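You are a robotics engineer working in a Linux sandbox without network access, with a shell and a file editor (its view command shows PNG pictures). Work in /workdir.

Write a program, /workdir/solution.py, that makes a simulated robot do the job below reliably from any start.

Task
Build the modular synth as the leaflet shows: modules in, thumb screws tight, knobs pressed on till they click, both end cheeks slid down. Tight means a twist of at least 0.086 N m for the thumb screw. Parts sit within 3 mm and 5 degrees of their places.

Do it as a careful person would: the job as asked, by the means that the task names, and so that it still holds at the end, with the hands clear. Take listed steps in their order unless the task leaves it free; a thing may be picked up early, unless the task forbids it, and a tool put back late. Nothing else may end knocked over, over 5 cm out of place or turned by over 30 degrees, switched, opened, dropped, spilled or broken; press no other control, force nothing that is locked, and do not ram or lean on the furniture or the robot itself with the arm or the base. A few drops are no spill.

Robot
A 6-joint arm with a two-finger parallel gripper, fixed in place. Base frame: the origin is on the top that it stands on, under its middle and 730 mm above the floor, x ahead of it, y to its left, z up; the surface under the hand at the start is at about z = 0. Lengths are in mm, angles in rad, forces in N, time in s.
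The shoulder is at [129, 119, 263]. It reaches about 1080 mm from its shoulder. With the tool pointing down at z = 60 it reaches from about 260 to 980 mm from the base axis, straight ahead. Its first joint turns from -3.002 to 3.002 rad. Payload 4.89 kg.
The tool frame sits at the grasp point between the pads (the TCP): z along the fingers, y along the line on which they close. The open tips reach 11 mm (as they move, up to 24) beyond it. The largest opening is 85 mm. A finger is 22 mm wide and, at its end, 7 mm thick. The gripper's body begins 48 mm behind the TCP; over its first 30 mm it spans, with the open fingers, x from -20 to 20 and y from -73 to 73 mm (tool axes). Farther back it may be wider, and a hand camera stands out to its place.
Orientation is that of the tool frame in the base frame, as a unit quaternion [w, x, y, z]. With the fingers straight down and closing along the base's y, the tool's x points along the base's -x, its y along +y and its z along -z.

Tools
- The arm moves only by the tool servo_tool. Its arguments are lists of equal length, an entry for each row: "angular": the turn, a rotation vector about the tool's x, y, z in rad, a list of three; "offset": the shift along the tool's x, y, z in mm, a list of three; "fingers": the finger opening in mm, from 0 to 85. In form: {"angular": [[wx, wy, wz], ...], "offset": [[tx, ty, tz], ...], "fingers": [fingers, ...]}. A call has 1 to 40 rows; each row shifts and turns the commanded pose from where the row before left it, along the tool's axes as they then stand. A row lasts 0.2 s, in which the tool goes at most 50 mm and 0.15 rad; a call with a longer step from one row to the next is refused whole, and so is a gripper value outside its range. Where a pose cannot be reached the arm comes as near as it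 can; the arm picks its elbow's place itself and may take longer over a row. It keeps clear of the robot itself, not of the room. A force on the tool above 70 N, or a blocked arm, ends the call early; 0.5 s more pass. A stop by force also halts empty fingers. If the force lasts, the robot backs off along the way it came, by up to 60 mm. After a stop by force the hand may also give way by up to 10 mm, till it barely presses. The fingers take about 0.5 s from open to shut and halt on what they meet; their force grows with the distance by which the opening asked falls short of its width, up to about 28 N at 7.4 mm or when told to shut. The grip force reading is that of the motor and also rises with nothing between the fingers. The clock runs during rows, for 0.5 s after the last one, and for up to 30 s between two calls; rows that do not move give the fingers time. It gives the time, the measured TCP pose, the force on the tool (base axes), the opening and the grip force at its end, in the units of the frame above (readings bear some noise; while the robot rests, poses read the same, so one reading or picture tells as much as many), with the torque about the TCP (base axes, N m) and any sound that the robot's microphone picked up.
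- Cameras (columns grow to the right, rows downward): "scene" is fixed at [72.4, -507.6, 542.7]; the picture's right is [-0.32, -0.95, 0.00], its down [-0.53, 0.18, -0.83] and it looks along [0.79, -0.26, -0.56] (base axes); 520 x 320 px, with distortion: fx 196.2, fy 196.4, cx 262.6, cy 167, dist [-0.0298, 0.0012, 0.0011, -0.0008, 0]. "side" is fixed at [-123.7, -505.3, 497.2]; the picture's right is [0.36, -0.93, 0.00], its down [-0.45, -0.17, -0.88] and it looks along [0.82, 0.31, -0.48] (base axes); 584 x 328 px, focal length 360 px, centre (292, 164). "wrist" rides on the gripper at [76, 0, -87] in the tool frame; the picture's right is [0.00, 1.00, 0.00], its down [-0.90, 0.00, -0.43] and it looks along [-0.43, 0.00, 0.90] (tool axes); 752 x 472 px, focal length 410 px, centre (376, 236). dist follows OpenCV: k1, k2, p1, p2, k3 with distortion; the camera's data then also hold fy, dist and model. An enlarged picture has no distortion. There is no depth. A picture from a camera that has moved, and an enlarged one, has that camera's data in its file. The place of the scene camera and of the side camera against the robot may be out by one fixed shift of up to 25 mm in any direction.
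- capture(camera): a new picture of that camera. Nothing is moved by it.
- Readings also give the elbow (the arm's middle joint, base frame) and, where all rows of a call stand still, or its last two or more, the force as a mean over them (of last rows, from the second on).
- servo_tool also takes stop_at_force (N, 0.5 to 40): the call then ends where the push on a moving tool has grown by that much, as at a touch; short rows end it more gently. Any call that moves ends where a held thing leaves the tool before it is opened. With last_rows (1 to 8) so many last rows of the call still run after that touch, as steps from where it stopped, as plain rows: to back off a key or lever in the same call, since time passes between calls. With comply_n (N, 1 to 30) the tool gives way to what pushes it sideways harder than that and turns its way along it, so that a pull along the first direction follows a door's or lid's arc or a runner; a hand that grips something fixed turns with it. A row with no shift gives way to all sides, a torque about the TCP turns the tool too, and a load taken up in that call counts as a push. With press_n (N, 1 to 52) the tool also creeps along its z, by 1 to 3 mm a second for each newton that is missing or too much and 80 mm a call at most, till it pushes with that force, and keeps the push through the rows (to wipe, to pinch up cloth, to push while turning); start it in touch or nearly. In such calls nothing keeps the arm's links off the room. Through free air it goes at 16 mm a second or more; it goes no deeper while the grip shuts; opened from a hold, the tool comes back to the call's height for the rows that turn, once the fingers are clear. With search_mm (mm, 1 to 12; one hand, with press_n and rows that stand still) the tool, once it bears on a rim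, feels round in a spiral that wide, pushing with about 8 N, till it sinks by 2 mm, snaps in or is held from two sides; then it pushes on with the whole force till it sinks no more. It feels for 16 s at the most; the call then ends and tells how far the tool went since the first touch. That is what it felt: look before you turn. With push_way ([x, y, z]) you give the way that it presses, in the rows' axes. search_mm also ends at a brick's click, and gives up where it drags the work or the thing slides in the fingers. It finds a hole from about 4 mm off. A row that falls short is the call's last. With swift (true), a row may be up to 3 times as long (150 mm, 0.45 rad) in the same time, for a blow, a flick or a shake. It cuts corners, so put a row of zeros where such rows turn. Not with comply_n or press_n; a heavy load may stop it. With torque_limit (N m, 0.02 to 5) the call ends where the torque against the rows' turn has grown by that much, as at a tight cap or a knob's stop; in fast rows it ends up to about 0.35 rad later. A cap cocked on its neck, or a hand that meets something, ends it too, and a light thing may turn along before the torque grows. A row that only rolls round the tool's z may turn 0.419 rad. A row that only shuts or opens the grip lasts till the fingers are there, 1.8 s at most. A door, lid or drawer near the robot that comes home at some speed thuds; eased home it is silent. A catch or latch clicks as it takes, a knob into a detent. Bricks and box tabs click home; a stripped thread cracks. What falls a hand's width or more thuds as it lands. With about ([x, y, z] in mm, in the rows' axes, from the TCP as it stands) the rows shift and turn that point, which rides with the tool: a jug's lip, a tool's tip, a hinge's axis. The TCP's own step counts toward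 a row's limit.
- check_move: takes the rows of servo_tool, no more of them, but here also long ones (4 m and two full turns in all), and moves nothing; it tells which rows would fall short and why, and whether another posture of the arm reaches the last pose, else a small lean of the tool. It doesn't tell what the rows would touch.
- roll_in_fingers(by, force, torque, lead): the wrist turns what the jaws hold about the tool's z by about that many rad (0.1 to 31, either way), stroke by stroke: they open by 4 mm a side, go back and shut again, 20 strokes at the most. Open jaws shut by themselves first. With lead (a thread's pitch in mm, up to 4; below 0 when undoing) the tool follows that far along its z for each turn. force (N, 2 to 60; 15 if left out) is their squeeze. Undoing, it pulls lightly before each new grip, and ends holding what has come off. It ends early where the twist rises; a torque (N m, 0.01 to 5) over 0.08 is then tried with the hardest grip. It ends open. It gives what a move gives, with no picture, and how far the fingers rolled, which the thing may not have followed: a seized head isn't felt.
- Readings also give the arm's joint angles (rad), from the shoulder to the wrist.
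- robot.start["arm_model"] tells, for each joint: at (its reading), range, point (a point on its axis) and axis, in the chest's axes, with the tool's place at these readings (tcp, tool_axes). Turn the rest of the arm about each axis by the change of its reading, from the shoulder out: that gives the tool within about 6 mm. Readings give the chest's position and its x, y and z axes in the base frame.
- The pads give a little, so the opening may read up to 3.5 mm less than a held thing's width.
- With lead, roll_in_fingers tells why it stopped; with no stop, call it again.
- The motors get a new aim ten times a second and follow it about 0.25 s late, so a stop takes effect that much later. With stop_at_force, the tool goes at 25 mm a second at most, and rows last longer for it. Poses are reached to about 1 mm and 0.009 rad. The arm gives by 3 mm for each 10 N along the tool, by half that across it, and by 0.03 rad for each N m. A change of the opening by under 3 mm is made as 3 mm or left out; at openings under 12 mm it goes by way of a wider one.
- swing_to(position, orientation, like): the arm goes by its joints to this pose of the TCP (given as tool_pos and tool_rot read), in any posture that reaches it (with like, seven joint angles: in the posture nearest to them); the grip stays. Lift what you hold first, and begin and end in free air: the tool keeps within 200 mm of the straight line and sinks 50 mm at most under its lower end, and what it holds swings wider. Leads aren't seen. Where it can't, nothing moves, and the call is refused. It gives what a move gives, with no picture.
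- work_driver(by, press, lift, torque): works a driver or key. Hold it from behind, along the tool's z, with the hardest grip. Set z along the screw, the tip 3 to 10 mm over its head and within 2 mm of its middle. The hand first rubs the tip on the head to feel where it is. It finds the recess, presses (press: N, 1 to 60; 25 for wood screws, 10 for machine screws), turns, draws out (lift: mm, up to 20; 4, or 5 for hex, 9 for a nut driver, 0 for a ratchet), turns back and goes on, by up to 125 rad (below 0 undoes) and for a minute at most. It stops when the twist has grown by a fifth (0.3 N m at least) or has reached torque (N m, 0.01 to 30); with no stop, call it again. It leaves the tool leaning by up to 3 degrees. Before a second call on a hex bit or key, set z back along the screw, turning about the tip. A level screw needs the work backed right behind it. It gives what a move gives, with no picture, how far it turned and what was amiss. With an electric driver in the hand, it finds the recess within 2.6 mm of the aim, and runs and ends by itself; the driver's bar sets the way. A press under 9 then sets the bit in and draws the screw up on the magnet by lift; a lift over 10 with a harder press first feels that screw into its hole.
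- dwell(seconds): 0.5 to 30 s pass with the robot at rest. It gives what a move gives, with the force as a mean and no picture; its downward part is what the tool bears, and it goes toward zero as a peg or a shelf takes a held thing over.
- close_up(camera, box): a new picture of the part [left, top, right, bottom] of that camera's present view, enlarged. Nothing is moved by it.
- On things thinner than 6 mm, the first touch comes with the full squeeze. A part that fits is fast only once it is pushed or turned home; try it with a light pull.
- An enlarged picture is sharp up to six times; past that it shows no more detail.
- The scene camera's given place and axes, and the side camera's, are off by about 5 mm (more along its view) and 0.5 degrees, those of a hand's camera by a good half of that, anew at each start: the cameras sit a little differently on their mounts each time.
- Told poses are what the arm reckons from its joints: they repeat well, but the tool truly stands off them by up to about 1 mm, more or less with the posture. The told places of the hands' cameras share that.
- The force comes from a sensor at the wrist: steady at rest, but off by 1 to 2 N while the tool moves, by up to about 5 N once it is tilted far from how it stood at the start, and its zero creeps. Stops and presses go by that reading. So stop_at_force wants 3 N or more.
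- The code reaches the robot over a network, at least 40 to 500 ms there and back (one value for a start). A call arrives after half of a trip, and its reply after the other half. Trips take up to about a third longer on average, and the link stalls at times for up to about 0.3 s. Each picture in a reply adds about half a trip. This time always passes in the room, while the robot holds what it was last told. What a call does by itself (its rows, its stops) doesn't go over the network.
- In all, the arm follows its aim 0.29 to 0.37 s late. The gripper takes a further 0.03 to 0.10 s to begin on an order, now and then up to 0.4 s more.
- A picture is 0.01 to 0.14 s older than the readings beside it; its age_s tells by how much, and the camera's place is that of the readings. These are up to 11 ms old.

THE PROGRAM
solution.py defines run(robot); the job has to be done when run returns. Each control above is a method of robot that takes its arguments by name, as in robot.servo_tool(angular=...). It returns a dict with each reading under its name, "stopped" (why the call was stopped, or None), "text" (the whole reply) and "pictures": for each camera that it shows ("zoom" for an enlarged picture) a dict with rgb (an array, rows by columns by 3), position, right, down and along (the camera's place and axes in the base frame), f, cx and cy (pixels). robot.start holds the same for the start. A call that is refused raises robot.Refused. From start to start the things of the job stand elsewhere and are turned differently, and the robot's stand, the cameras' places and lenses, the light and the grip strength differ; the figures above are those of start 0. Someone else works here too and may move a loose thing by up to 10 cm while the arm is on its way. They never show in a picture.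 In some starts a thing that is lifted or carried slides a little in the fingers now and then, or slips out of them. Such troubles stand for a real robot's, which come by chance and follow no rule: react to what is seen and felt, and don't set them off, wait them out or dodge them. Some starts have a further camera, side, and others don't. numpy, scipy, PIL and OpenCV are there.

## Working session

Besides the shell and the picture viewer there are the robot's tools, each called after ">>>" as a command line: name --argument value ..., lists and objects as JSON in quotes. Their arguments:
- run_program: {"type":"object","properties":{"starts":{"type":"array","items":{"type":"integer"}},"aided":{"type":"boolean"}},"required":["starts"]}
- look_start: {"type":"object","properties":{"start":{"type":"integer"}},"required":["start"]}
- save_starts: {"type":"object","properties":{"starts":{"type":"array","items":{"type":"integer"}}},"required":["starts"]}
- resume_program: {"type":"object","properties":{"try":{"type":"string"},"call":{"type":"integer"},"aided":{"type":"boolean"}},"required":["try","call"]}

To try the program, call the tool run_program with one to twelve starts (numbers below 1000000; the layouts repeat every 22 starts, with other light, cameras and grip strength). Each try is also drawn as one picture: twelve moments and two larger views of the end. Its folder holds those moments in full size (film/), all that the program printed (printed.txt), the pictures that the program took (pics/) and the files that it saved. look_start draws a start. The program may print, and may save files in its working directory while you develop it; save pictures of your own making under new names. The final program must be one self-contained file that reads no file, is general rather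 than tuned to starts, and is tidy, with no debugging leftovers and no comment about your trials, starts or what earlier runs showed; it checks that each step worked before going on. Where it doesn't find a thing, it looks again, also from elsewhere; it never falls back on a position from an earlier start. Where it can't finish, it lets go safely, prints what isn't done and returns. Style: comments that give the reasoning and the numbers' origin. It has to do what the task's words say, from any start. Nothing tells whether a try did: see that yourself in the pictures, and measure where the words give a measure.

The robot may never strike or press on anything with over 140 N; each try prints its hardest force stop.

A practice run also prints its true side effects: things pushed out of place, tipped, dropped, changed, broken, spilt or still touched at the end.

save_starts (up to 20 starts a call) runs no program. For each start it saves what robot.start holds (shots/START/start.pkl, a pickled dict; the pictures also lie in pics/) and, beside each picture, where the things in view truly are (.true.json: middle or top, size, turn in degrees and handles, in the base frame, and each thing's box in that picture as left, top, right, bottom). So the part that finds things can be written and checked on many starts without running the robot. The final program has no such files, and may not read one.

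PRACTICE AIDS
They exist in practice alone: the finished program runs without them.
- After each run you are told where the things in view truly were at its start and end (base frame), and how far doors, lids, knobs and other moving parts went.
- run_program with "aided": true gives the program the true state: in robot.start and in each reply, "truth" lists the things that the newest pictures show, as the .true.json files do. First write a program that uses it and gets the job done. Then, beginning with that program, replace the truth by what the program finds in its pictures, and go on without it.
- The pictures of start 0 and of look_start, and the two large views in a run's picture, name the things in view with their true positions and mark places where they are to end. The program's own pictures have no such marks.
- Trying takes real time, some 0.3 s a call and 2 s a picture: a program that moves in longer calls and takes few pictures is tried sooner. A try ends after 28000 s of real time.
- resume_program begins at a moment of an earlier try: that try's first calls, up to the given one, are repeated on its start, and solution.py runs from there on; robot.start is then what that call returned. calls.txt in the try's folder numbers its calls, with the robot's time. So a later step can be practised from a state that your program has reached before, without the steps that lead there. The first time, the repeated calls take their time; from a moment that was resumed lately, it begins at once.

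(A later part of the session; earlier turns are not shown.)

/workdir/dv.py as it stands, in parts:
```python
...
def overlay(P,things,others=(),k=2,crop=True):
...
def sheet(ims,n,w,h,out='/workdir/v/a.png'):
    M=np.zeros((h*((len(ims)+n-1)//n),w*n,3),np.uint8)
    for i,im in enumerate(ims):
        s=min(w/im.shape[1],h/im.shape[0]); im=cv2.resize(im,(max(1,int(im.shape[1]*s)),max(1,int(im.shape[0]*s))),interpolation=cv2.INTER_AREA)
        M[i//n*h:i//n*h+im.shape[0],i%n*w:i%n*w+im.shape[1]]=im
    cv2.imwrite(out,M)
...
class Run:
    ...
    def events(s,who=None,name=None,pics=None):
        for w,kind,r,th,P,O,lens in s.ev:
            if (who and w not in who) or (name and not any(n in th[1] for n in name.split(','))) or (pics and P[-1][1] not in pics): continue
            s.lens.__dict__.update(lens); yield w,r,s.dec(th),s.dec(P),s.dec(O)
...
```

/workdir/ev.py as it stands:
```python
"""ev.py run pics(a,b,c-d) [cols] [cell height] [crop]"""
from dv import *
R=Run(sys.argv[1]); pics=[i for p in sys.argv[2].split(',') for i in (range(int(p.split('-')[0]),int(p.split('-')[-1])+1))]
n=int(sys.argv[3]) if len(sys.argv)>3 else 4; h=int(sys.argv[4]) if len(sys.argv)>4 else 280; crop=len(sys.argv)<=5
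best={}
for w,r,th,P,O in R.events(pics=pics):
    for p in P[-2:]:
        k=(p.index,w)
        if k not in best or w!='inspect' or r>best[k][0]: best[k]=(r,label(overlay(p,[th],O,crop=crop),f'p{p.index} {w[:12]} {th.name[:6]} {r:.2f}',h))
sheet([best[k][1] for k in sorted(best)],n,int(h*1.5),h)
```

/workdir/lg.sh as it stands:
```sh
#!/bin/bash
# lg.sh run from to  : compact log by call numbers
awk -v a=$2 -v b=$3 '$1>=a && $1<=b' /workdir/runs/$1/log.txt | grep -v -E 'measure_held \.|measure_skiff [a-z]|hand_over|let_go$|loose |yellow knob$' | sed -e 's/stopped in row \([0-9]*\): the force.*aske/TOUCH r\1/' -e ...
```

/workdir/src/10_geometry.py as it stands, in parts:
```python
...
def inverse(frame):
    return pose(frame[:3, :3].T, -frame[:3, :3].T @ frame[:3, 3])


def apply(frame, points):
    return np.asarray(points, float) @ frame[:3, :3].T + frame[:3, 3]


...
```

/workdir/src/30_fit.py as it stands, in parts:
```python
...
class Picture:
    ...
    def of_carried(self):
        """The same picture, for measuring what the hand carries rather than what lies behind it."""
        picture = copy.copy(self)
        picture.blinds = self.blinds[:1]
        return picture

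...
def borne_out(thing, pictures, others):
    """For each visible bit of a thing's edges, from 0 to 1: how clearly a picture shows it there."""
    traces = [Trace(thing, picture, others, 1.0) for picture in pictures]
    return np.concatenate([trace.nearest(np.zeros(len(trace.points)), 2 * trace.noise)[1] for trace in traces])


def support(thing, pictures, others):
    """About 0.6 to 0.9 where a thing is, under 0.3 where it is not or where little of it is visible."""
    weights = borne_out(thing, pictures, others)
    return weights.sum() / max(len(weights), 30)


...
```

```bash
cd /workdir; ./lg.sh 019_start0 0 400 150 | grep -E 'build|!!!|insert|take |put_down|finish|->|snap|survey|press' | grep -v -E 'servo.*F\[[^]]*\] *$|roll_' | sed -e 's/z\[[^]]*\]//' | cut -c1-140 | head -120
```

```text
 0 p0 0 build thumb screw of the oscillator
 2 p1 210 -> True <screw [872.3 -26.1 8. ] yaw -109.2 > TRUE [872.0, -26.0, 8.0] yaw -110.0 tilt 91
 2 p1 210 take <screw [872.3 -26.1 8. ] yaw -109.2 > grasp(tilt 54 w16 o32 askew False)
 7 p2 223 insert thumb screw of the oscillator
 11 p3 234 ~servo n7 f4.0 -> [685.5, -264.8, 86.8] w15.7 F[0.4, -0.6, -0.7] TOUCH r6
 17 p5 242 finish thumb screw of the oscillator 0
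 19 p6 246 -> 3.66 TRUE [698.0, -251.0, 60.0] yaw -116.0 tilt 0
 28 p8 407 -> -0.74 TRUE [697.0, -252.0, 56.0] yaw -139.0 tilt 0
 28 p8 407 build thumb screw of the filter
 30 p9 410 -> True <screw [ 336. -329.8 8. ] yaw -149.4 > TRUE [336.0, -329.0, 8.0] yaw -150.0 tilt 91
 30 p9 410 take <screw [ 336. -329.8 8. ] yaw -149.4 > grasp(tilt 35 w24 o40 askew False)
 35 p10 426 put_down .
 37 p10 435 ~servo n18 f4.0 -> [620.3, 42.7, 27.4] w24.1 F[0.2, -1.2, 0.9] stopped in row 18: the force on the tool changed by as much as wa
 41 p11 442 -> True <screw [620.3 39.2 8. ] yaw -177.9 > TRUE [620.0, 39.0, 8.0] yaw 95.0 tilt 91
 41 p11 442 take <screw [620.3 39.2 8. ] yaw -177.9 > grasp(tilt 54 w16 o32 askew False)
 46 p12 458 insert thumb screw of the filter
 50 p13 472 ~servo n7 f4.0 -> [635.6, -243.9, 85.9] w15.7 F[0.7, -1.0, -0.7] TOUCH r7
 56 p15 479 finish thumb screw of the filter 0
 58 p16 483 -> 4.62 TRUE [650.0, -231.0, 60.0] yaw -86.0 tilt 0
 67 p18 643 -> -0.10 TRUE [649.0, -232.0, 56.0] yaw -106.0 tilt 0
 67 p18 643 build thumb screw of the envelope
 69 p19 646 -> True <screw [ 688.3 -322.2 8. ] yaw 60.6 > TRUE [688.0, -321.0, 8.0] yaw 61.0 tilt 91
 69 p19 646 take <screw [ 688.3 -322.2 8. ] yaw 60.6 > grasp(tilt 45 w16 o32 askew False)
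 74 p20 665 put_down .
 76 p20 676 ~servo n18 f4.0 -> [619.9, 40.3, 25.9] w15.7 F[0.5, -0.2, 2.2] stopped in row 18: the force on the tool changed by as much as wa
 80 p21 682 -> True <screw [619. 40.7 8. ] yaw -175.2 > TRUE [619.0, 41.0, 8.0] yaw 104.0 tilt 91
 80 p21 682 take <screw [619. 40.7 8. ] yaw -175.2 > grasp(tilt 54 w16 o32 askew False)
 85 p22 697 insert thumb screw of the envelope
 89 p23 710 ~servo n7 f4.0 -> [589.4, -222.1, 85.8] w15.7 F[1.2, -0.7, 0.2] TOUCH r6
 95 p25 718 finish thumb screw of the envelope 0
 97 p26 722 -> 4.04 TRUE [602.0, -211.0, 60.0] yaw -104.0 tilt 0
 106 p28 884 -> -0.33 TRUE [602.0, -211.0, 56.0] yaw -126.0 tilt 0
 106 p28 884 build thumb screw of the amplifier
 108 p29 886 -> True <screw [ 481.8 -422.9 8. ] yaw -3.8 > TRUE [482.0, -422.0, 8.0] yaw -5.0 tilt 91
 108 p29 886 take <screw [ 481.8 -422.9 8. ] yaw -3.8 > grasp(tilt 12 w24 o40 askew False)
 113 p30 905 put_down .
 115 p30 915 ~servo n18 f4.0 -> [618.9, 43.8, 27.1] w24.1 F[-0.7, -0.6, 1.1] stopped in row 17: the force on the tool changed by as much as 
 119 p31 923 -> False <clutter [619.3 39.9 8. ] yaw -90.2 > 
 119 p31 923 !!! Lost no screw was found that the hand can get at
 119 p31 923 survey
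 139 p41 949 support 0.76 in survey
 141 p42 963 -> True <screw [619.6 34.8 8. ] yaw -175.6 > TRUE [619.0, 35.0, 8.0] yaw -90.0 tilt 91
 141 p42 963 take <screw [619.6 34.8 8. ] yaw -175.6 > grasp(tilt 54 w16 o32 askew False)
 146 p43 979 insert thumb screw of the amplifier
 150 p44 992 ~servo n7 f4.0 -> [541.3, -202.0, 86.3] w15.9 F[0.3, -0.8, -0.2] TOUCH r6
 156 p46 1000 finish thumb screw of the amplifier 0
 158 p47 1004 -> 4.00 TRUE [555.0, -190.0, 60.0] yaw -129.0 tilt 0
 167 p49 1166 -> -0.41 TRUE [554.0, -189.0, 56.0] yaw -147.0 tilt 0
 167 p49 1166 build rear red knob
 169 p50 1170 -> True <red knob [ 943.2 -291.8 8.5] yaw 0.0> TRUE [943.0, -291.0, 9.0] yaw -23.0 tilt 0
 169 p50 1170 take <red knob [ 943.2 -291.8 8.5] yaw 0.0> grasp(tilt 12 w19 o35 askew False)
 174 p51 1181 insert rear red knob
 180 p53 1193 ~servo n12 f6.0 -> [707.7, -225.2, 87.3] w18.8 F[-0.3, -0.9, 0.9] stopped in row 12: the force on the tool changed by as much 
 183 p54 1197 finish rear red knob 0
 185 p55 1200 -> 1.24 TRUE [709.0, -222.0, 67.0] yaw 73.0 tilt 0
 185 p55 1200 press rear red knob 1.24 22
 188 p55 1207 ~servo n12 f22 -> [710.0, -221.0, 97.5] w0.0 F[-5.7, 3.8, 20.4] heard: snap
 191 p56 1211 -> 0.04 TRUE [709.0, -221.0, 66.0] yaw 73.0 tilt 0
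 191 p56 1211 build front red knob
 193 p57 1213 -> True <red knob [ 484.2 -341.4 8.5] yaw 0.0> TRUE [484.0, -341.0, 9.0] yaw 9.0 tilt 0
 193 p57 1213 take <red knob [ 484.2 -341.4 8.5] yaw 0.0> grasp(tilt 0 w19 o35 askew False)
 198 p58 1225 insert front red knob
 207 p61 1239 finish front red knob 1
 209 p62 1243 -> 1.64 TRUE [730.0, -175.0, 67.0] yaw -31.0 tilt 0
 209 p62 1243 press front red knob 1.64 22
 212 p62 1250 ~servo n12 f22 -> [729.8, -176.3, 97.3] w0.0 F[-6.8, 1.2, 19.8] heard: snap
 215 p63 1254 -> 0.22 TRUE [730.0, -176.0, 66.0] yaw -31.0 tilt 0
 217 p64 1256 -> True <yellow knob [427.5 -47.2 8.5] yaw 0.0> TRUE [428.0, -47.0, 9.0] yaw 39.0 tilt 0
 217 p64 1256 take <yellow knob [427.5 -47.2 8.5] yaw 0.0> grasp(tilt 0 w19 o35 askew False)
 231 p68 1283 finish rear yellow knob 2
 233 p69 1286 -> 1.64 TRUE [661.0, -201.0, 67.0] yaw -46.0 tilt 0
 233 p69 1286 press rear yellow knob 1.64 22
 236 p69 1294 ~servo n12 f22 -> [661.6, -201.0, 97.6] w0.0 F[-6.4, 1.6, 19.1] heard: snap
 239 p70 1298 -> 0.65 TRUE [661.0, -201.0, 66.0] yaw -46.0 tilt 0
 241 p71 1300 -> True <yellow knob [819.2 -22.1 8.5] yaw 0.0> TRUE [819.0, -22.0, 9.0] yaw 63.0 tilt 0
 241 p71 1300 take <yellow knob [819.2 -22.1 8.5] yaw 0.0> grasp(tilt 0 w19 o35 askew False)
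 252 p74 1322 ~servo n12 f6.0 -> [683.1, -155.4, 97.5] w18.8 F[-1.6, -1.6, 0.7] TOUCH r7
 258 p76 1328 ~servo n12 f6.0 -> [682.1, -155.0, 97.2] w18.8 F[-1.5, -1.7, 0.8] TOUCH r6
 264 p78 1335 ~servo n12 f6.0 -> [681.8, -155.2, 88.0] w18.8 F[-1.1, -2.1, 1.7] stopped in row 11: the force on the tool changed by as much 
 267 p79 1339 finish front yellow knob 3
 269 p80 1343 -> 1.56 TRUE [682.0, -155.0, 67.0] yaw -36.0 tilt 0
 269 p80 1343 press front yellow knob 1.56 22
 272 p80 1350 ~servo n12 f22 -> [682.0, -155.0, 97.7] w0.0 F[-2.0, -0.9, 2.4] stopped in row 12: the force on the tool changed by as much as
 275 p81 1354 -> 0.10 TRUE [682.0, -155.0, 66.0] yaw -36.0 tilt 0
 275 p81 1354 build rear blue knob
 277 p82 1357 -> True <blue knob [ 289.2 -412.2 8.5] yaw 0.0> TRUE [289.0, -411.0, 9.0] yaw -99.0 tilt 0
 277 p82 1357 take <blue knob [ 289.2 -412.2 8.5] yaw 0.0> grasp(tilt 12 w19 o35 askew False)
 282 p83 1368 insert rear blue knob
 288 p85 1378 ~servo n12 f6.0 -> [613.7, -183.7, 91.3] w18.8 F[-1.7, -0.5, -0.1] TOUCH r8
 294 p87 1385 ~servo n12 f6.0 -> [613.7, -183.4, 95.3] w18.8 F[-1.2, -0.9, 0.2] TOUCH r8
 300 p89 1392 ~servo n12 f6.0 -> [613.7, -183.3, 86.5] w18.8 F[-1.0, -1.4, 1.2] stopped in row 12: the force on the tool changed by as much 
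 303 p90 1396 finish rear blue knob 4
 305 p91 1400 -> 1.80 TRUE [615.0, -179.0, 67.0] yaw -152.0 tilt 0
 305 p91 1400 press rear blue knob 1.80 22
 308 p91 1407 ~servo n12 f22 -> [614.5, -180.6, 97.8] w0.0 F[-1.9, 0.0, 2.8] stopped in row 12: the force on the tool changed by as much as 
 311 p92 1411 -> 0.39 TRUE [615.0, -180.0, 66.0] yaw -152.0 tilt 0
 311 p92 1411 build front blue knob
 313 p93 1415 -> True <blue knob [ 924.8 -473.5 8.5] yaw 0.0> TRUE [925.0, -473.0, 9.0] yaw -71.0 tilt 0
 313 p93 1415 take <blue knob [ 924.8 -473.5 8.5] yaw 0.0> grasp(tilt 25 w19 o35 askew True)
 318 p94 1432 put_down .
 320 p94 1440 ~servo n18 f4.0 -> [774.5, 0.4, 34.3] w19.1 F[-1.3, 0.0, 0.0] stopped in row 16: the force on the tool changed by as much as w
 324 p95 1445 -> True <blue knob [778.9 -2.2 8.5] yaw 0.0> TRUE [779.0, -2.0, 9.0] yaw 19.0 tilt 0
 324 p95 1445 take <blue knob [778.9 -2.2 8.5] yaw 0.0> grasp(tilt 0 w19 o35 askew False)
 329 p96 1456 insert front blue knob
 338 p99 1472 finish front blue knob 5
 340 p100 1476 -> 1.71 TRUE [636.0, -134.0, 67.0] yaw -81.0 tilt 0
 340 p100 1476 press front blue knob 1.71 22
 343 p100 1483 ~servo n12 f22 -> [635.7, -134.2, 97.9] w0.0 F[-1.6, -0.1, 2.0] stopped in row 12: the force on the tool changed by as much a
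 346 p101 1486 -> 0.78 TRUE [636.0, -134.0, 66.0] yaw -81.0 tilt 0
 346 p101 1486 build rear white knob
 348 p102 1491 -> True <white knob [ 977.9 -379.4 8.5] yaw 0.0> TRUE [977.0, -379.0, 9.0] yaw -115.0 tilt 0
 348 p102 1491 take <white knob [ 977.9 -379.4 8.5] yaw 0.0> grasp(tilt 24 w19 o35 askew False)
 353 p103 1501 insert rear white knob
 359 p105 1511 ~servo n12 f6.0 -> [569.6, -154.9, 97.3] w18.8 F[-1.7, 0.2, 0.7] TOUCH r4
 365 p107 1518 ~servo n12 f6.0 -> [570.3, -153.6, 91.4] w18.8 F[-1.0, 0.4, 0.1] TOUCH r9
 371 p109 1524 ~servo n12 f6.0 -> [569.4, -153.4, 97.7] w18.8 F[-1.4, -0.2, 1.0] TOUCH r6
 377 p111 1532 ~servo n12 f6.0 -> [571.5, -153.0, 86.9] w18.8 F[-2.0, 0.5, 1.3] stopped in row 12: the force on the tool changed by as much 
 380 p112 1536 finish rear white knob 6
 382 p113 1540 -> 1.97 
 382 p113 1540 press rear white knob 1.97 22
```

View /workdir/runs/019_start0/film.png

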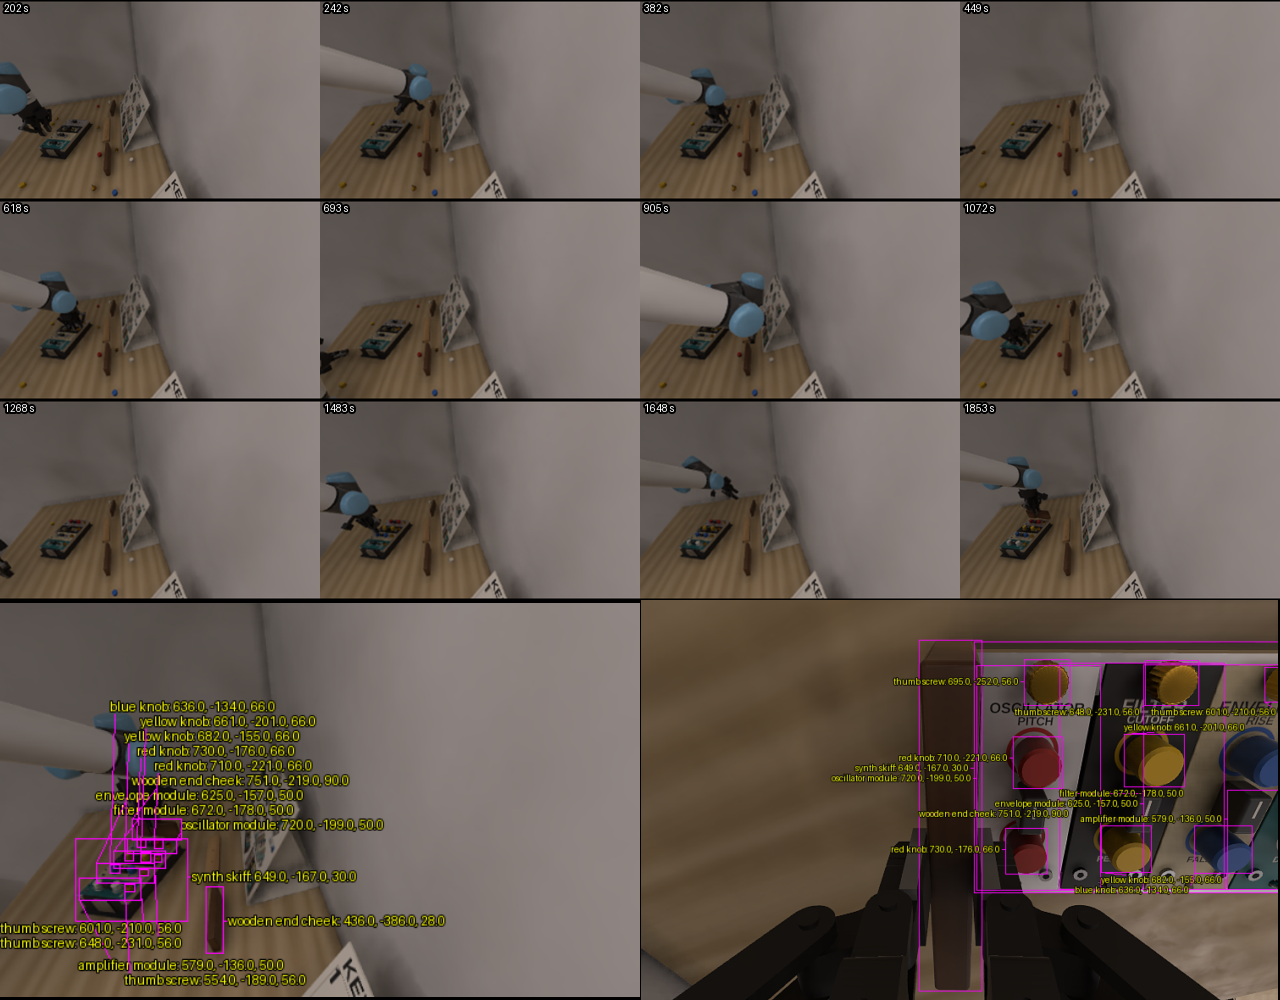

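```bash
cd /workdir && ./lg.sh 019_start0 400 535 170 | grep -v -E '~servo n[0-9]+ f ->' | sed -e 's/z\[[^]]*\]//' | head -70; echo; ./lg.sh 019_start0 353 378 170 | grep -E 'held \[|skiff <|TOUCH|stopped'
```

```text
 401 p118 1575 ~servo n12 f6.0 -> [588.8, -113.9, 85.8] w18.8 F[-1.2, -0.2, 0.7] stopped in row 11: the force on the tool changed by as much as was ask
 402 p119 1575 fit_held 0.83 moved 0.2 0.0deg
 402 p119 1575 held [ 0.8 -0.4 26.4] [0.002, -0.001, -1.0] <white knob [ 588.6 -113. 67.9] yaw -54.2> TRUE [568.0, -159.0, 66.0] yaw 144.0 tilt 0
 404 p119 1579 finish front white knob 7
 404 p119 1579 measure_seated front white knob
 406 p120 1583 merit 0.50 in measure_seated
 406 p120 1583 -> 2.12 
 406 p120 1583 press front white knob 2.12 22
 408 p120 1587 ~servo n5 f4.0 -> [588.6, -113.6, 103.7] w0.0 F[-1.4, -0.4, 0.7] 
 409 p120 1590 ~servo n13 f22 -> [588.7, -113.6, 98.0] w0.0 F[-1.6, -0.3, 2.4] stopped in row 13: the force on the tool changed by as much as was ask heard: snap
 410 p120 1592 measure_seated front white knob
 412 p121 1594 merit 0.53 in measure_seated
 412 p121 1594 -> 0.63 
 412 p121 1594 build left cheek
 412 p121 1594 fetch left cheek
 412 p121 1594 inspect <cheek [ 853. -410.1 28. ] yaw 80.9>
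 416 p123 1603 best_of 0.34 cheek
 416 p123 1603 lead -12.0
 416 p123 1603 -> False <clutter [ 853. -410.1 28. ] yaw 80.9> 
 416 p123 1603 inspect <cheek [ 436.2 -386.7 28. ] yaw 88.8>
 420 p125 1613 best_of 0.29 cheek
 420 p125 1613 lead -11.6
 420 p125 1613 -> False <clutter [ 436.2 -386.7 28. ] yaw 88.8> 
 420 p125 1613 !!! Lost no cheek was found that the hand can get at
 420 p125 1613 survey
 438 p134 1638 support 0.75 in survey
 438 p134 1638 lens [ 2.1 2.9 -1.5] skiff <skiff [ 648. -168.1 26.1] yaw 155.7> far 1092.0 leaflet [ 672.7 -453.1]
 438 p134 1638 fetch left cheek
 438 p134 1638 inspect <cheek [ 853. -410.2 28. ] yaw 81.3>
 442 p136 1653 best_of 0.32 cheek
 442 p136 1653 lead -17.2
 442 p136 1653 -> False <clutter [ 853. -410.2 28. ] yaw 81.3> 
 442 p136 1653 inspect <cheek [ 436.2 -386.8 28. ] yaw 88.9>
 446 p138 1664 best_of 0.31 cheek
 446 p138 1664 lead -18.4
 446 p138 1664 -> False <clutter [ 436.2 -386.8 28. ] yaw 88.9> 
 446 p138 1664 !!! Lost no cheek was found that the hand can get at
 446 p138 1664 survey
 466 p148 1690 support 0.75 in survey
 466 p148 1690 lens [ 2.1 2.9 -1.5] skiff <skiff [ 648. -168.1 26.1] yaw 155.7> far 1092.0 leaflet [ 673.9 -453.7]
 466 p148 1690 fetch left cheek
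 466 p148 1690 inspect <cheek [ 853. -410.3 28. ] yaw 81.2>
 470 p150 1704 best_of 0.32 cheek
 470 p150 1704 lead -14.2
 470 p150 1704 -> False <clutter [ 853. -410.3 28. ] yaw 81.2> 
 470 p150 1704 inspect <cheek [ 436.3 -386.7 28. ] yaw 88.8>
 474 p152 1714 best_of 0.32 cheek
 474 p152 1714 lead -15.5
 474 p152 1714 -> False <clutter [ 436.3 -386.7 28. ] yaw 88.8> 
 474 p152 1714 !!! Lost no cheek was found that the hand can get at
 474 p152 1714 survey
 494 p162 1740 support 0.74 in survey
 494 p162 1740 lens [ 2.1 2.9 -1.5] skiff <skiff [ 648. -168.1 26.1] yaw 155.7> far 1092.0 leaflet [ 674. -453.7]
 494 p162 1740 fetch left cheek
 494 p162 1740 inspect <cheek [ 436.3 -386.8 28. ] yaw 88.9>
 498 p164 1752 best_of 0.29 cheek
 498 p164 1752 lead -16.1
 498 p164 1752 -> False <clutter [ 436.3 -386.8 28. ] yaw 88.9> 
 498 p164 1752 inspect <cheek [ 853. -410.2 28. ] yaw 81.3>
 502 p166 1763 best_of 0.36 cheek
 502 p166 1763 lead -4.3
 502 p166 1763 -> True <cheek [ 852.6 -409.1 28. ] yaw -98.8> TRUE [853.0, -409.0, 28.0] yaw -99.0 tilt 0
 502 p166 1763 take <cheek [ 852.6 -409.1 28. ] yaw -98.8> grasp(tilt 0 w16 o32 askew False)
 504 p167 1766 merit 0.58 in take
 505 p167 1771 ~servo n19 f4.0 -> [853.8, -411.0, 64.8] w31.9 F[-1.1, -0.2, 0.4] 
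 507 p167 1775 insert left cheek
 509 p168 1778 fit_held 0.84 moved 3.0 0.6deg
 509 p168 1778 held [-1.7 -0.1 67.4] [0.011, -0.001, -1.0] <cheek [ 755.2 -215.9 119.8] yaw -24.4> TRUE [754.0, -218.0, 122.0] yaw -24.0 tilt 1
 509 p168 1778 support 0.78 in measure_skiff
 509 p168 1778 skiff <skiff [ 648.5 -167.6 26.1] yaw 155.8> seat <cheek [ 753.4 -214.7 32.2] yaw -24.2>

 355 p104 1506 held [ 6.1 -0.6 28.6] [-0.405, 0.002, -0.914] <white knob [ 566.2 -160. 118.3] yaw -99.0> 
 355 p104 1506 skiff <skiff [ 647.9 -168.1 26.1] yaw 155.8> seat <white knob [ 567.5 -159.1 66.2] yaw 155.8>
 357 p105 1508 held [ 6.2 -0.4 28.5] [-0.414, 0.002, -0.91] <white knob [ 566.3 -159.2 82.2] yaw -99.0> 
 357 p105 1508 skiff <skiff [ 647.7 -168.5 26.1] yaw 155.7> seat <white knob [ 567.3 -159.5 66.2] yaw 155.8>
 359 p105 1511 ~servo n12 f6.0 -> [569.6, -154.9, 97.3] w18.8 F[-1.7, 0.2, 0.7] TOUCH r4
 360 p106 1511 held [ 6.3 -0.5 28.1] [-0.421, 0.003, -0.907] <white knob [ 566.8 -160.1 77.6] yaw -98.8> TRUE [567.0, -160.0, 77.0] yaw 146.0 tilt 0
 363 p107 1514 held [ 7. -0.5 27.8] [-0.432, 0.001, -0.902] <white knob [ 567.3 -158.7 82.4] yaw -98.9> 
 363 p107 1514 skiff <skiff [ 647.9 -168.2 26.1] yaw 155.8> seat <white knob [ 567.4 -159.3 66.2] yaw 155.8>
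 365 p107 1518 ~servo n12 f6.0 -> [570.3, -153.6, 91.4] w18.8 F[-1.0, 0.4, 0.1] TOUCH r9
 366 p108 1518 held [ 6.8 -0.6 27.9] [-0.46, 0.0, -0.888] <white knob [ 567.3 -159.2 71.8] yaw -98.9 z[-0.01, -0.02, 1.0]> TRUE [568.0, -159.0, 71.0] yaw 145.0 tilt 2
 369 p109 1521 held [ 7. -0.7 28. ] [-0.469, -0.003, -0.883] <white knob [ 566.7 -159.6 83.3] yaw -98.9> 
 369 p109 1521 skiff <skiff [ 647.6 -168.2 26.1] yaw 155.8> seat <white knob [ 567.2 -159.4 66.2] yaw 155.8>
 371 p109 1524 ~servo n12 f6.0 -> [569.4, -153.4, 97.7] w18.8 F[-1.4, -0.2, 1.0] TOUCH r6
 372 p110 1524 held [ 7.1 -0.5 27.9] [-0.473, -0.003, -0.881] <white knob [ 566.1 -159.5 78.2] yaw -98.8> TRUE [567.0, -159.0, 78.0] yaw 145.0 tilt 0
 375 p111 1527 held [ 6.9 -0.5 27.8] [-0.472, -0.003, -0.882] <white knob [ 567.1 -158.9 83. ] yaw -99.3> 
 375 p111 1527 skiff <skiff [ 647.7 -168.5 26.1] yaw 155.7> seat <white knob [ 567.3 -159.5 66.2] yaw 155.8>
 377 p111 1532 ~servo n12 f6.0 -> [571.5, -153.0, 86.9] w18.8 F[-2.0, 0.5, 1.3] stopped in row 12: the force on the tool changed by as much as was ask
 378 p112 1532 held [ 6.9 -0.7 27.8] [-0.472, -0.003, -0.882] <white knob [ 567.8 -159.2 67.6] yaw -99.3> TRUE [568.0, -159.0, 67.0] yaw 144.0 tilt 1
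```

```bash
cd /workdir && ./lg.sh 019_start0 510 528 170 | grep -v -E 'support|fit_held'; python ev.py 019_start0 122-125,166,168,169,170 3 260
```

```text
 510 p168 1781 ~servo n5 f8.0 -> [754.8, -216.9, 126.7] w15.9 F[-1.0, -0.5, -0.3] 
 511 p169 1781 held [-2.7 0.1 66.3] [-0.035, -0.001, -0.999] <cheek [ 756.2 -214. 88.3] yaw -24.7 z[0.02, 0.05, 1.0]> TRUE [754.0, -218.0, 90.0] yaw -25.0 tilt 1
 511 p169 1781 skiff <skiff [ 648.9 -167.5 26.1] yaw 155.7> seat <cheek [ 753.7 -214.8 32.2] yaw -24.3>
 512 p169 1782 ~servo n3 f -> [753.3, -221.0, 123.2] w15.9 F[-0.6, -0.2, -0.4] 
 513 p169 1785 ~servo n30 f6.0 -> [753.4, -221.0, 113.1] w15.9 F[-0.5, -0.5, 1.0] stopped in row 12: the force on the tool changed by as much as was ask
 514 p170 1785 held [-3. -0. 66.7] [-0.035, -0.001, -0.999] <cheek [ 755.5 -216.3 74.6] yaw -24.3> TRUE [753.0, -221.0, 76.0] yaw -24.0 tilt 2
 515 p170 1787 ~servo n5 f -> [752.6, -219.3, 125.2] w15.9 F[-0.8, -0.8, -0.8] 
 516 p170 1788 ~servo n2 f8.0 -> [751.6, -219.3, 125.9] w15.9 F[-0.9, -0.3, -0.9] 
 517 p171 1788 held [-3.1 -0.1 66.8] [-0.03, -0.001, -1.0] <cheek [ 754.1 -214.7 87.2] yaw -24.2> TRUE [751.0, -219.0, 89.0] yaw -24.0 tilt 2
 517 p171 1788 skiff <skiff [ 649. -167.6 26.1] yaw 155.8> seat <cheek [ 753.9 -214.6 32.2] yaw -24.2>
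 518 p171 1790 ~servo n2 f -> [752.0, -218.0, 123.5] w15.9 F[-0.8, -0.6, -0.7] 
 519 p171 1792 ~servo n30 f6.0 -> [752.6, -217.6, 116.8] w15.9 F[-0.8, -0.6, 1.0] TOUCH r9
 520 p172 1792 held [-3.3 -0. 67.3] [-0.043, -0.001, -0.999] <cheek [ 755. -212.8 77.6] yaw -24.5 z[0.01, 0.02, 1.0]> TRUE [752.0, -218.0, 80.0] yaw -24.0 tilt 1
 521 p172 1794 ~servo n4 f -> [753.1, -218.8, 125.6] w15.9 F[-0.9, -0.6, -0.8] 
 522 p172 1795 ~servo n2 f8.0 -> [753.4, -221.2, 125.4] w15.9 F[-0.8, -0.2, -0.3] 
 523 p173 1795 held [-3.2 -0.1 66.9] [-0.063, -0.001, -0.998] <cheek [ 756.2 -215.3 86.7] yaw -24.1 z[0.01, 0.02, 1.0]> TRUE [753.0, -221.0, 89.0] yaw -24.0 tilt 1
 523 p173 1795 skiff <skiff [ 648.9 -167.7 26.1] yaw 155.8> seat <cheek [ 753.9 -214.7 32.2] yaw -24.2>
 524 p173 1797 ~servo n2 f -> [753.4, -223.3, 122.8] w15.9 F[-0.9, -0.4, -0.6] 
 525 p173 1800 ~servo n30 f6.0 -> [752.9, -223.3, 112.6] w15.9 F[-1.0, 0.0, 1.4] stopped in row 12: the force on the tool changed by as much as was ask
 526 p174 1800 held [-3.3 -0.3 66.9] [-0.061, -0.001, -0.998] <cheek [ 756.2 -216.5 74. ] yaw -24.0> TRUE [753.0, -222.0, 76.0] yaw -24.0 tilt 3
 527 p174 1802 ~servo n5 f -> [751.6, -222.8, 125.3] w15.9 F[-0.9, -0.2, -0.9] 
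 528 p174 1803 ~servo n2 f8.0 -> [751.1, -220.8, 125.6] w15.9 F[-0.8, -0.2, -0.7] 
```

View /workdir/v/a.png

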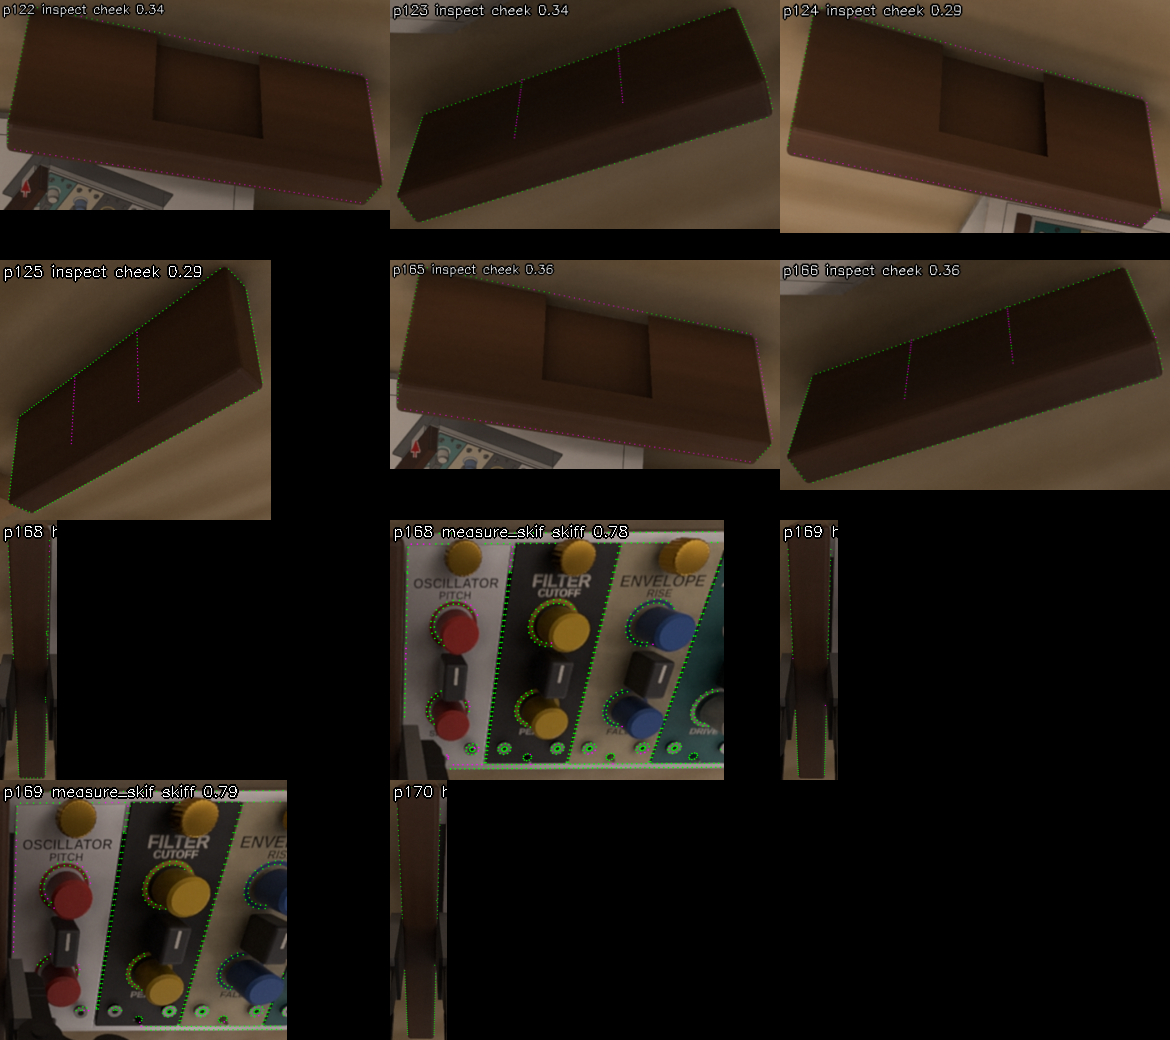

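```bash
cd /workdir && cat > t11.py <<'EOF'
from dv import *
R=Run('019_start0'); ims=[]
for w,r,th,P,O in R.events(who=['held'],pics=[169,170]):
    ims.append(overlay(P[0].of_carried(),[th],[],crop=False))
sheet(ims,1,1128,708)
EOF
python t11.py
```

```text
(no output)
```

View /workdir/v/a.png

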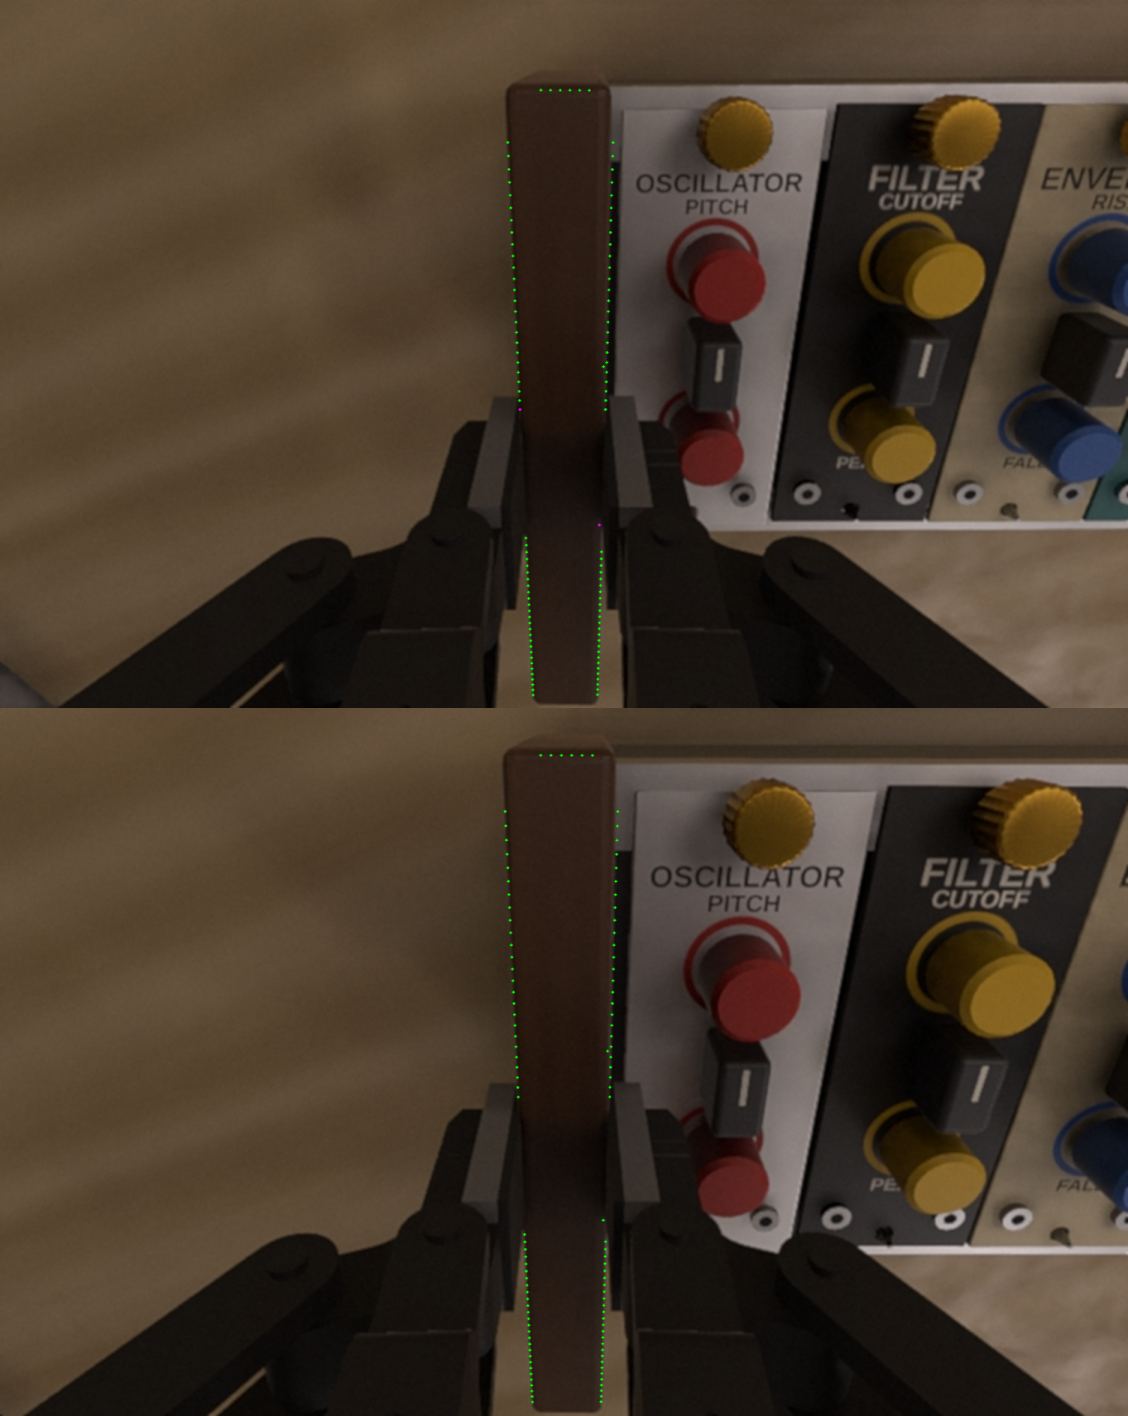

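```bash
cd /workdir && ls runs/003_start0/pics runs/004_start0/pics runs/005_start0/pics | head -60; python - <<'EOF'
import cv2,glob,numpy as np
fs=sorted(glob.glob('/workdir/runs/012_start0/pics/*.png'))
fs=[f for f in fs if 'zoom' in f][:5]
print(fs)
ims=[cv2.imread(f) for f in fs[:4]]
ims=[np.clip((im/255.)**.6*255,0,255).astype(np.uint8) for im in ims]
cv2.imwrite('/workdir/v/a.png',np.vstack([np.hstack(ims[:2]),np.hstack(ims[2:4])]))
EOF
```

```text
runs/003_start0/pics:
000_scene.json
000_scene.png
000_side.json
000_side.png
000_wrist.json
000_wrist.png
002_wrist.json
002_wrist.png
005_wrist.json
005_wrist.png
006_zoom.json
006_zoom.png
007_zoom.json
007_zoom.png
008_zoom.json
008_zoom.png
009_zoom.json
009_zoom.png

runs/004_start0/pics:
000_scene.json
000_scene.png
000_side.json
000_side.png
000_wrist.json
000_wrist.png
004_wrist.json
004_wrist.png
005_zoom.json
005_zoom.png
006_zoom.json
006_zoom.png
007_zoom.json
007_zoom.png
008_zoom.json
008_zoom.png
009_zoom.json
009_zoom.png
010_zoom.json
010_zoom.png
011_zoom.json
011_zoom.png
012_zoom.json
012_zoom.png
013_zoom.json
013_zoom.png

runs/005_start0/pics:
000_scene.json
000_scene.png
000_side.json
000_side.png
000_wrist.json
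000_wrist.png
003_wrist.json
003_wrist.png
007_wrist.json
007_wrist.png
011_wrist.json
['/workdir/runs/012_start0/pics/028_zoom.png', '/workdir/runs/012_start0/pics/030_zoom.png', '/workdir/runs/012_start0/pics/033_zoom.png', '/workdir/runs/012_start0/pics/035_zoom.png', '/workdir/runs/012_start0/pics/038_zoom.png']
```

View /workdir/v/a.png

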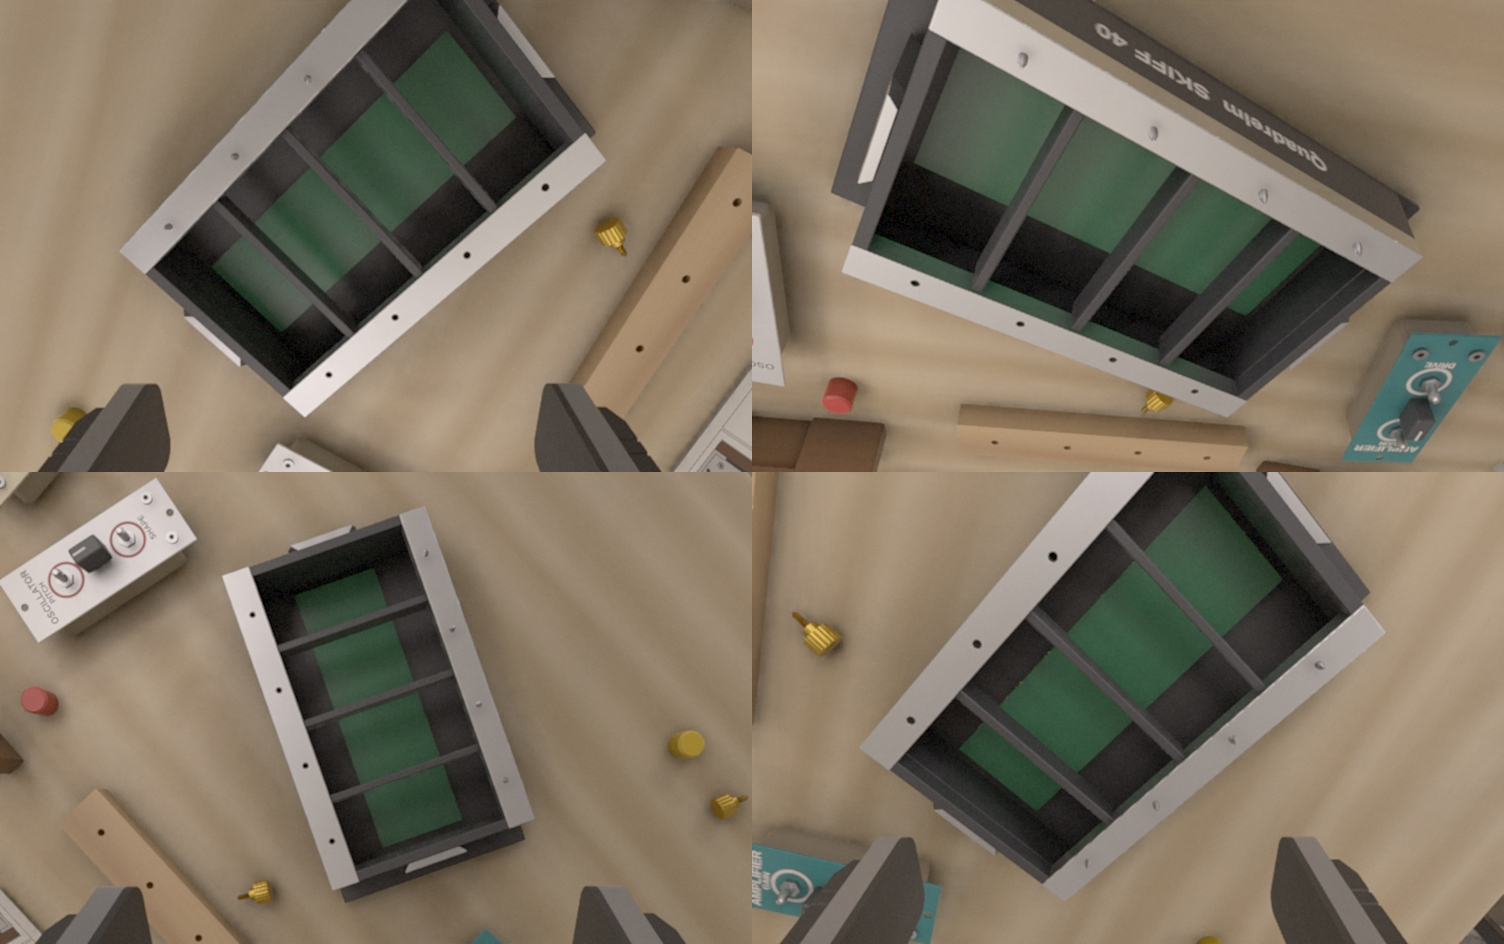

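```bash
cd /workdir && cat > t11.py <<'EOF'
from dv import *
R=Run('019_start0'); ims=[]
for w,r,th,P,O in R.events(who=['held'],pics=[168]):
    p=P[0].of_carried(); prior=P[0].blinds[1]; print((inverse(p.tool)@prior.frame))
    print('prior',support(prior,[p],[]),len(borne_out(prior,[p],[])),'fit',r,len(borne_out(th,[p],[])),apply(inverse(p.tool),p.eye))
    for t in (prior,th):
        o=overlay(p,[t],[],crop=False,k=3); ims.append(o[:,o.shape[1]//2-400:o.shape[1]//2+250])
sheet(ims,2,450,980)
EOF
python t11.py
```

```text
Traceback (most recent call last):
  File "/workdir/t11.py", line 4, in <module>
    p=P[0].of_carried(); prior=P[0].blinds[1]; print((inverse(p.tool)@prior.frame))
                               ~~~~~~~~~~~^^^
IndexError: list index out of range
```

View /workdir/v/a.png

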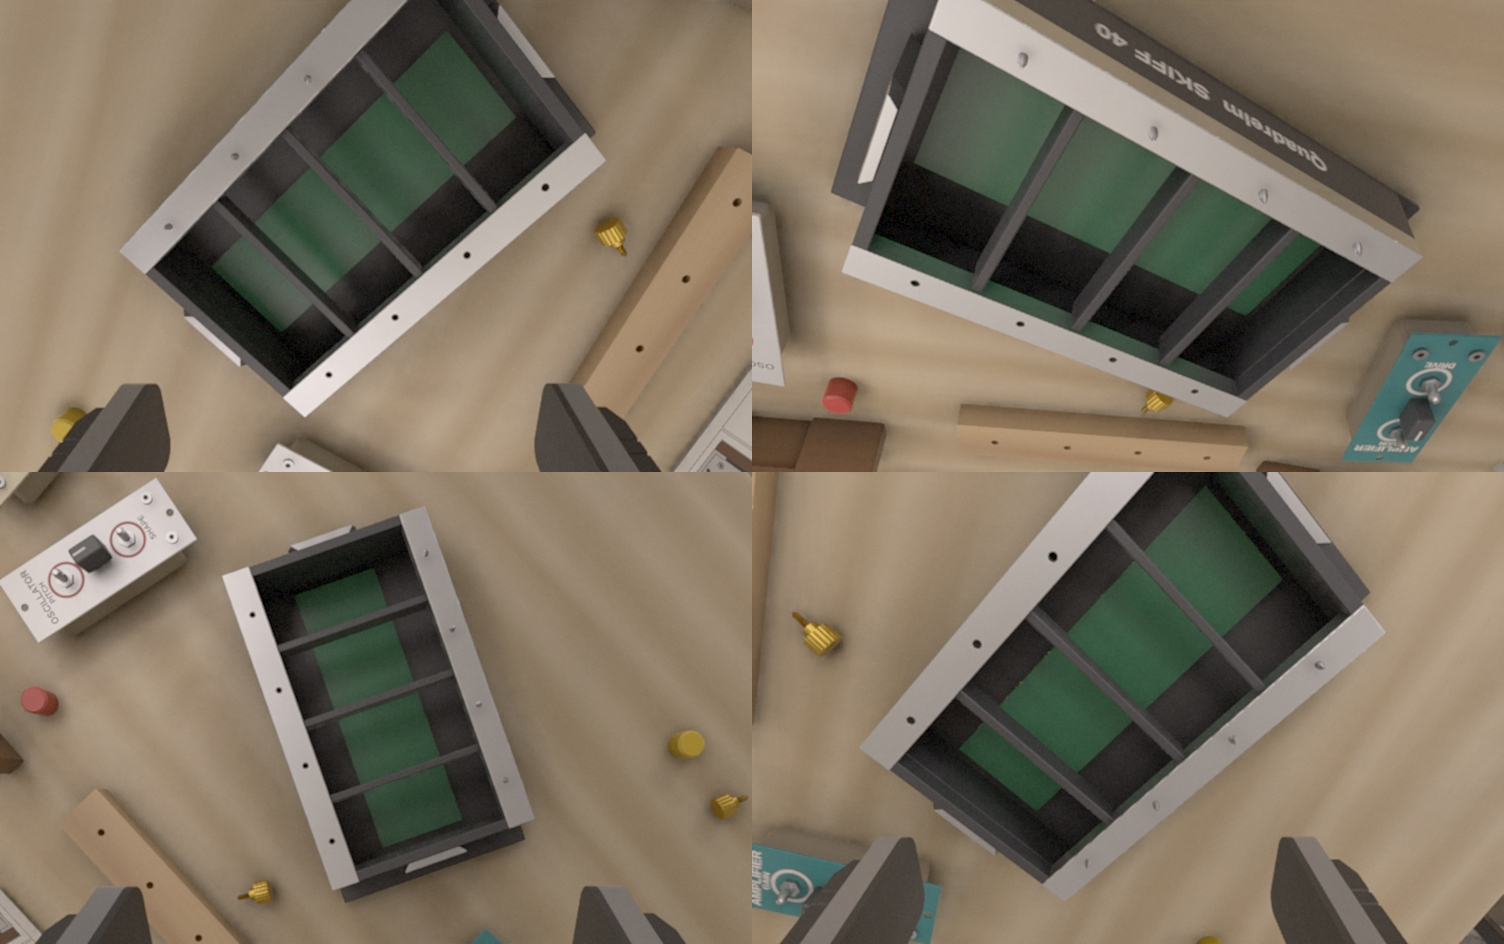

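```bash
cd /workdir && cat > t11.py <<'EOF'
from dv import *
R=Run('019_start0'); ims=[]
for w,r,th,P,O in R.events(who=['measure_skiff'],pics=[168]): prior=P[0].blinds[1]
for w,r,th,P,O in R.events(who=['held'],pics=[168]):
    p=P[0]; print((inverse(p.tool)@prior.frame))
    print('prior',support(prior,[p],[]),len(borne_out(prior,[p],[])),'fit',r,len(borne_out(th,[p],[])),apply(inverse(p.tool),p.eye))
    for t in (prior,th):
        o=overlay(p,[t],[],crop=False,k=3); ims.append(o[:,o.shape[1]//2-300:o.shape[1]//2+300])
sheet(ims,2,400,940)
EOF
python t11.py
```

```text
[[-0.   -1.   -0.    0.  ]
 [-1.    0.   -0.    0.  ]
 [-0.   -0.   -1.   64.92]
 [ 0.    0.    0.    1.  ]]
prior 0.6833874291173243 111 fit 0.8378821018223929 121 [ 74.82   2.55 -89.74]
```

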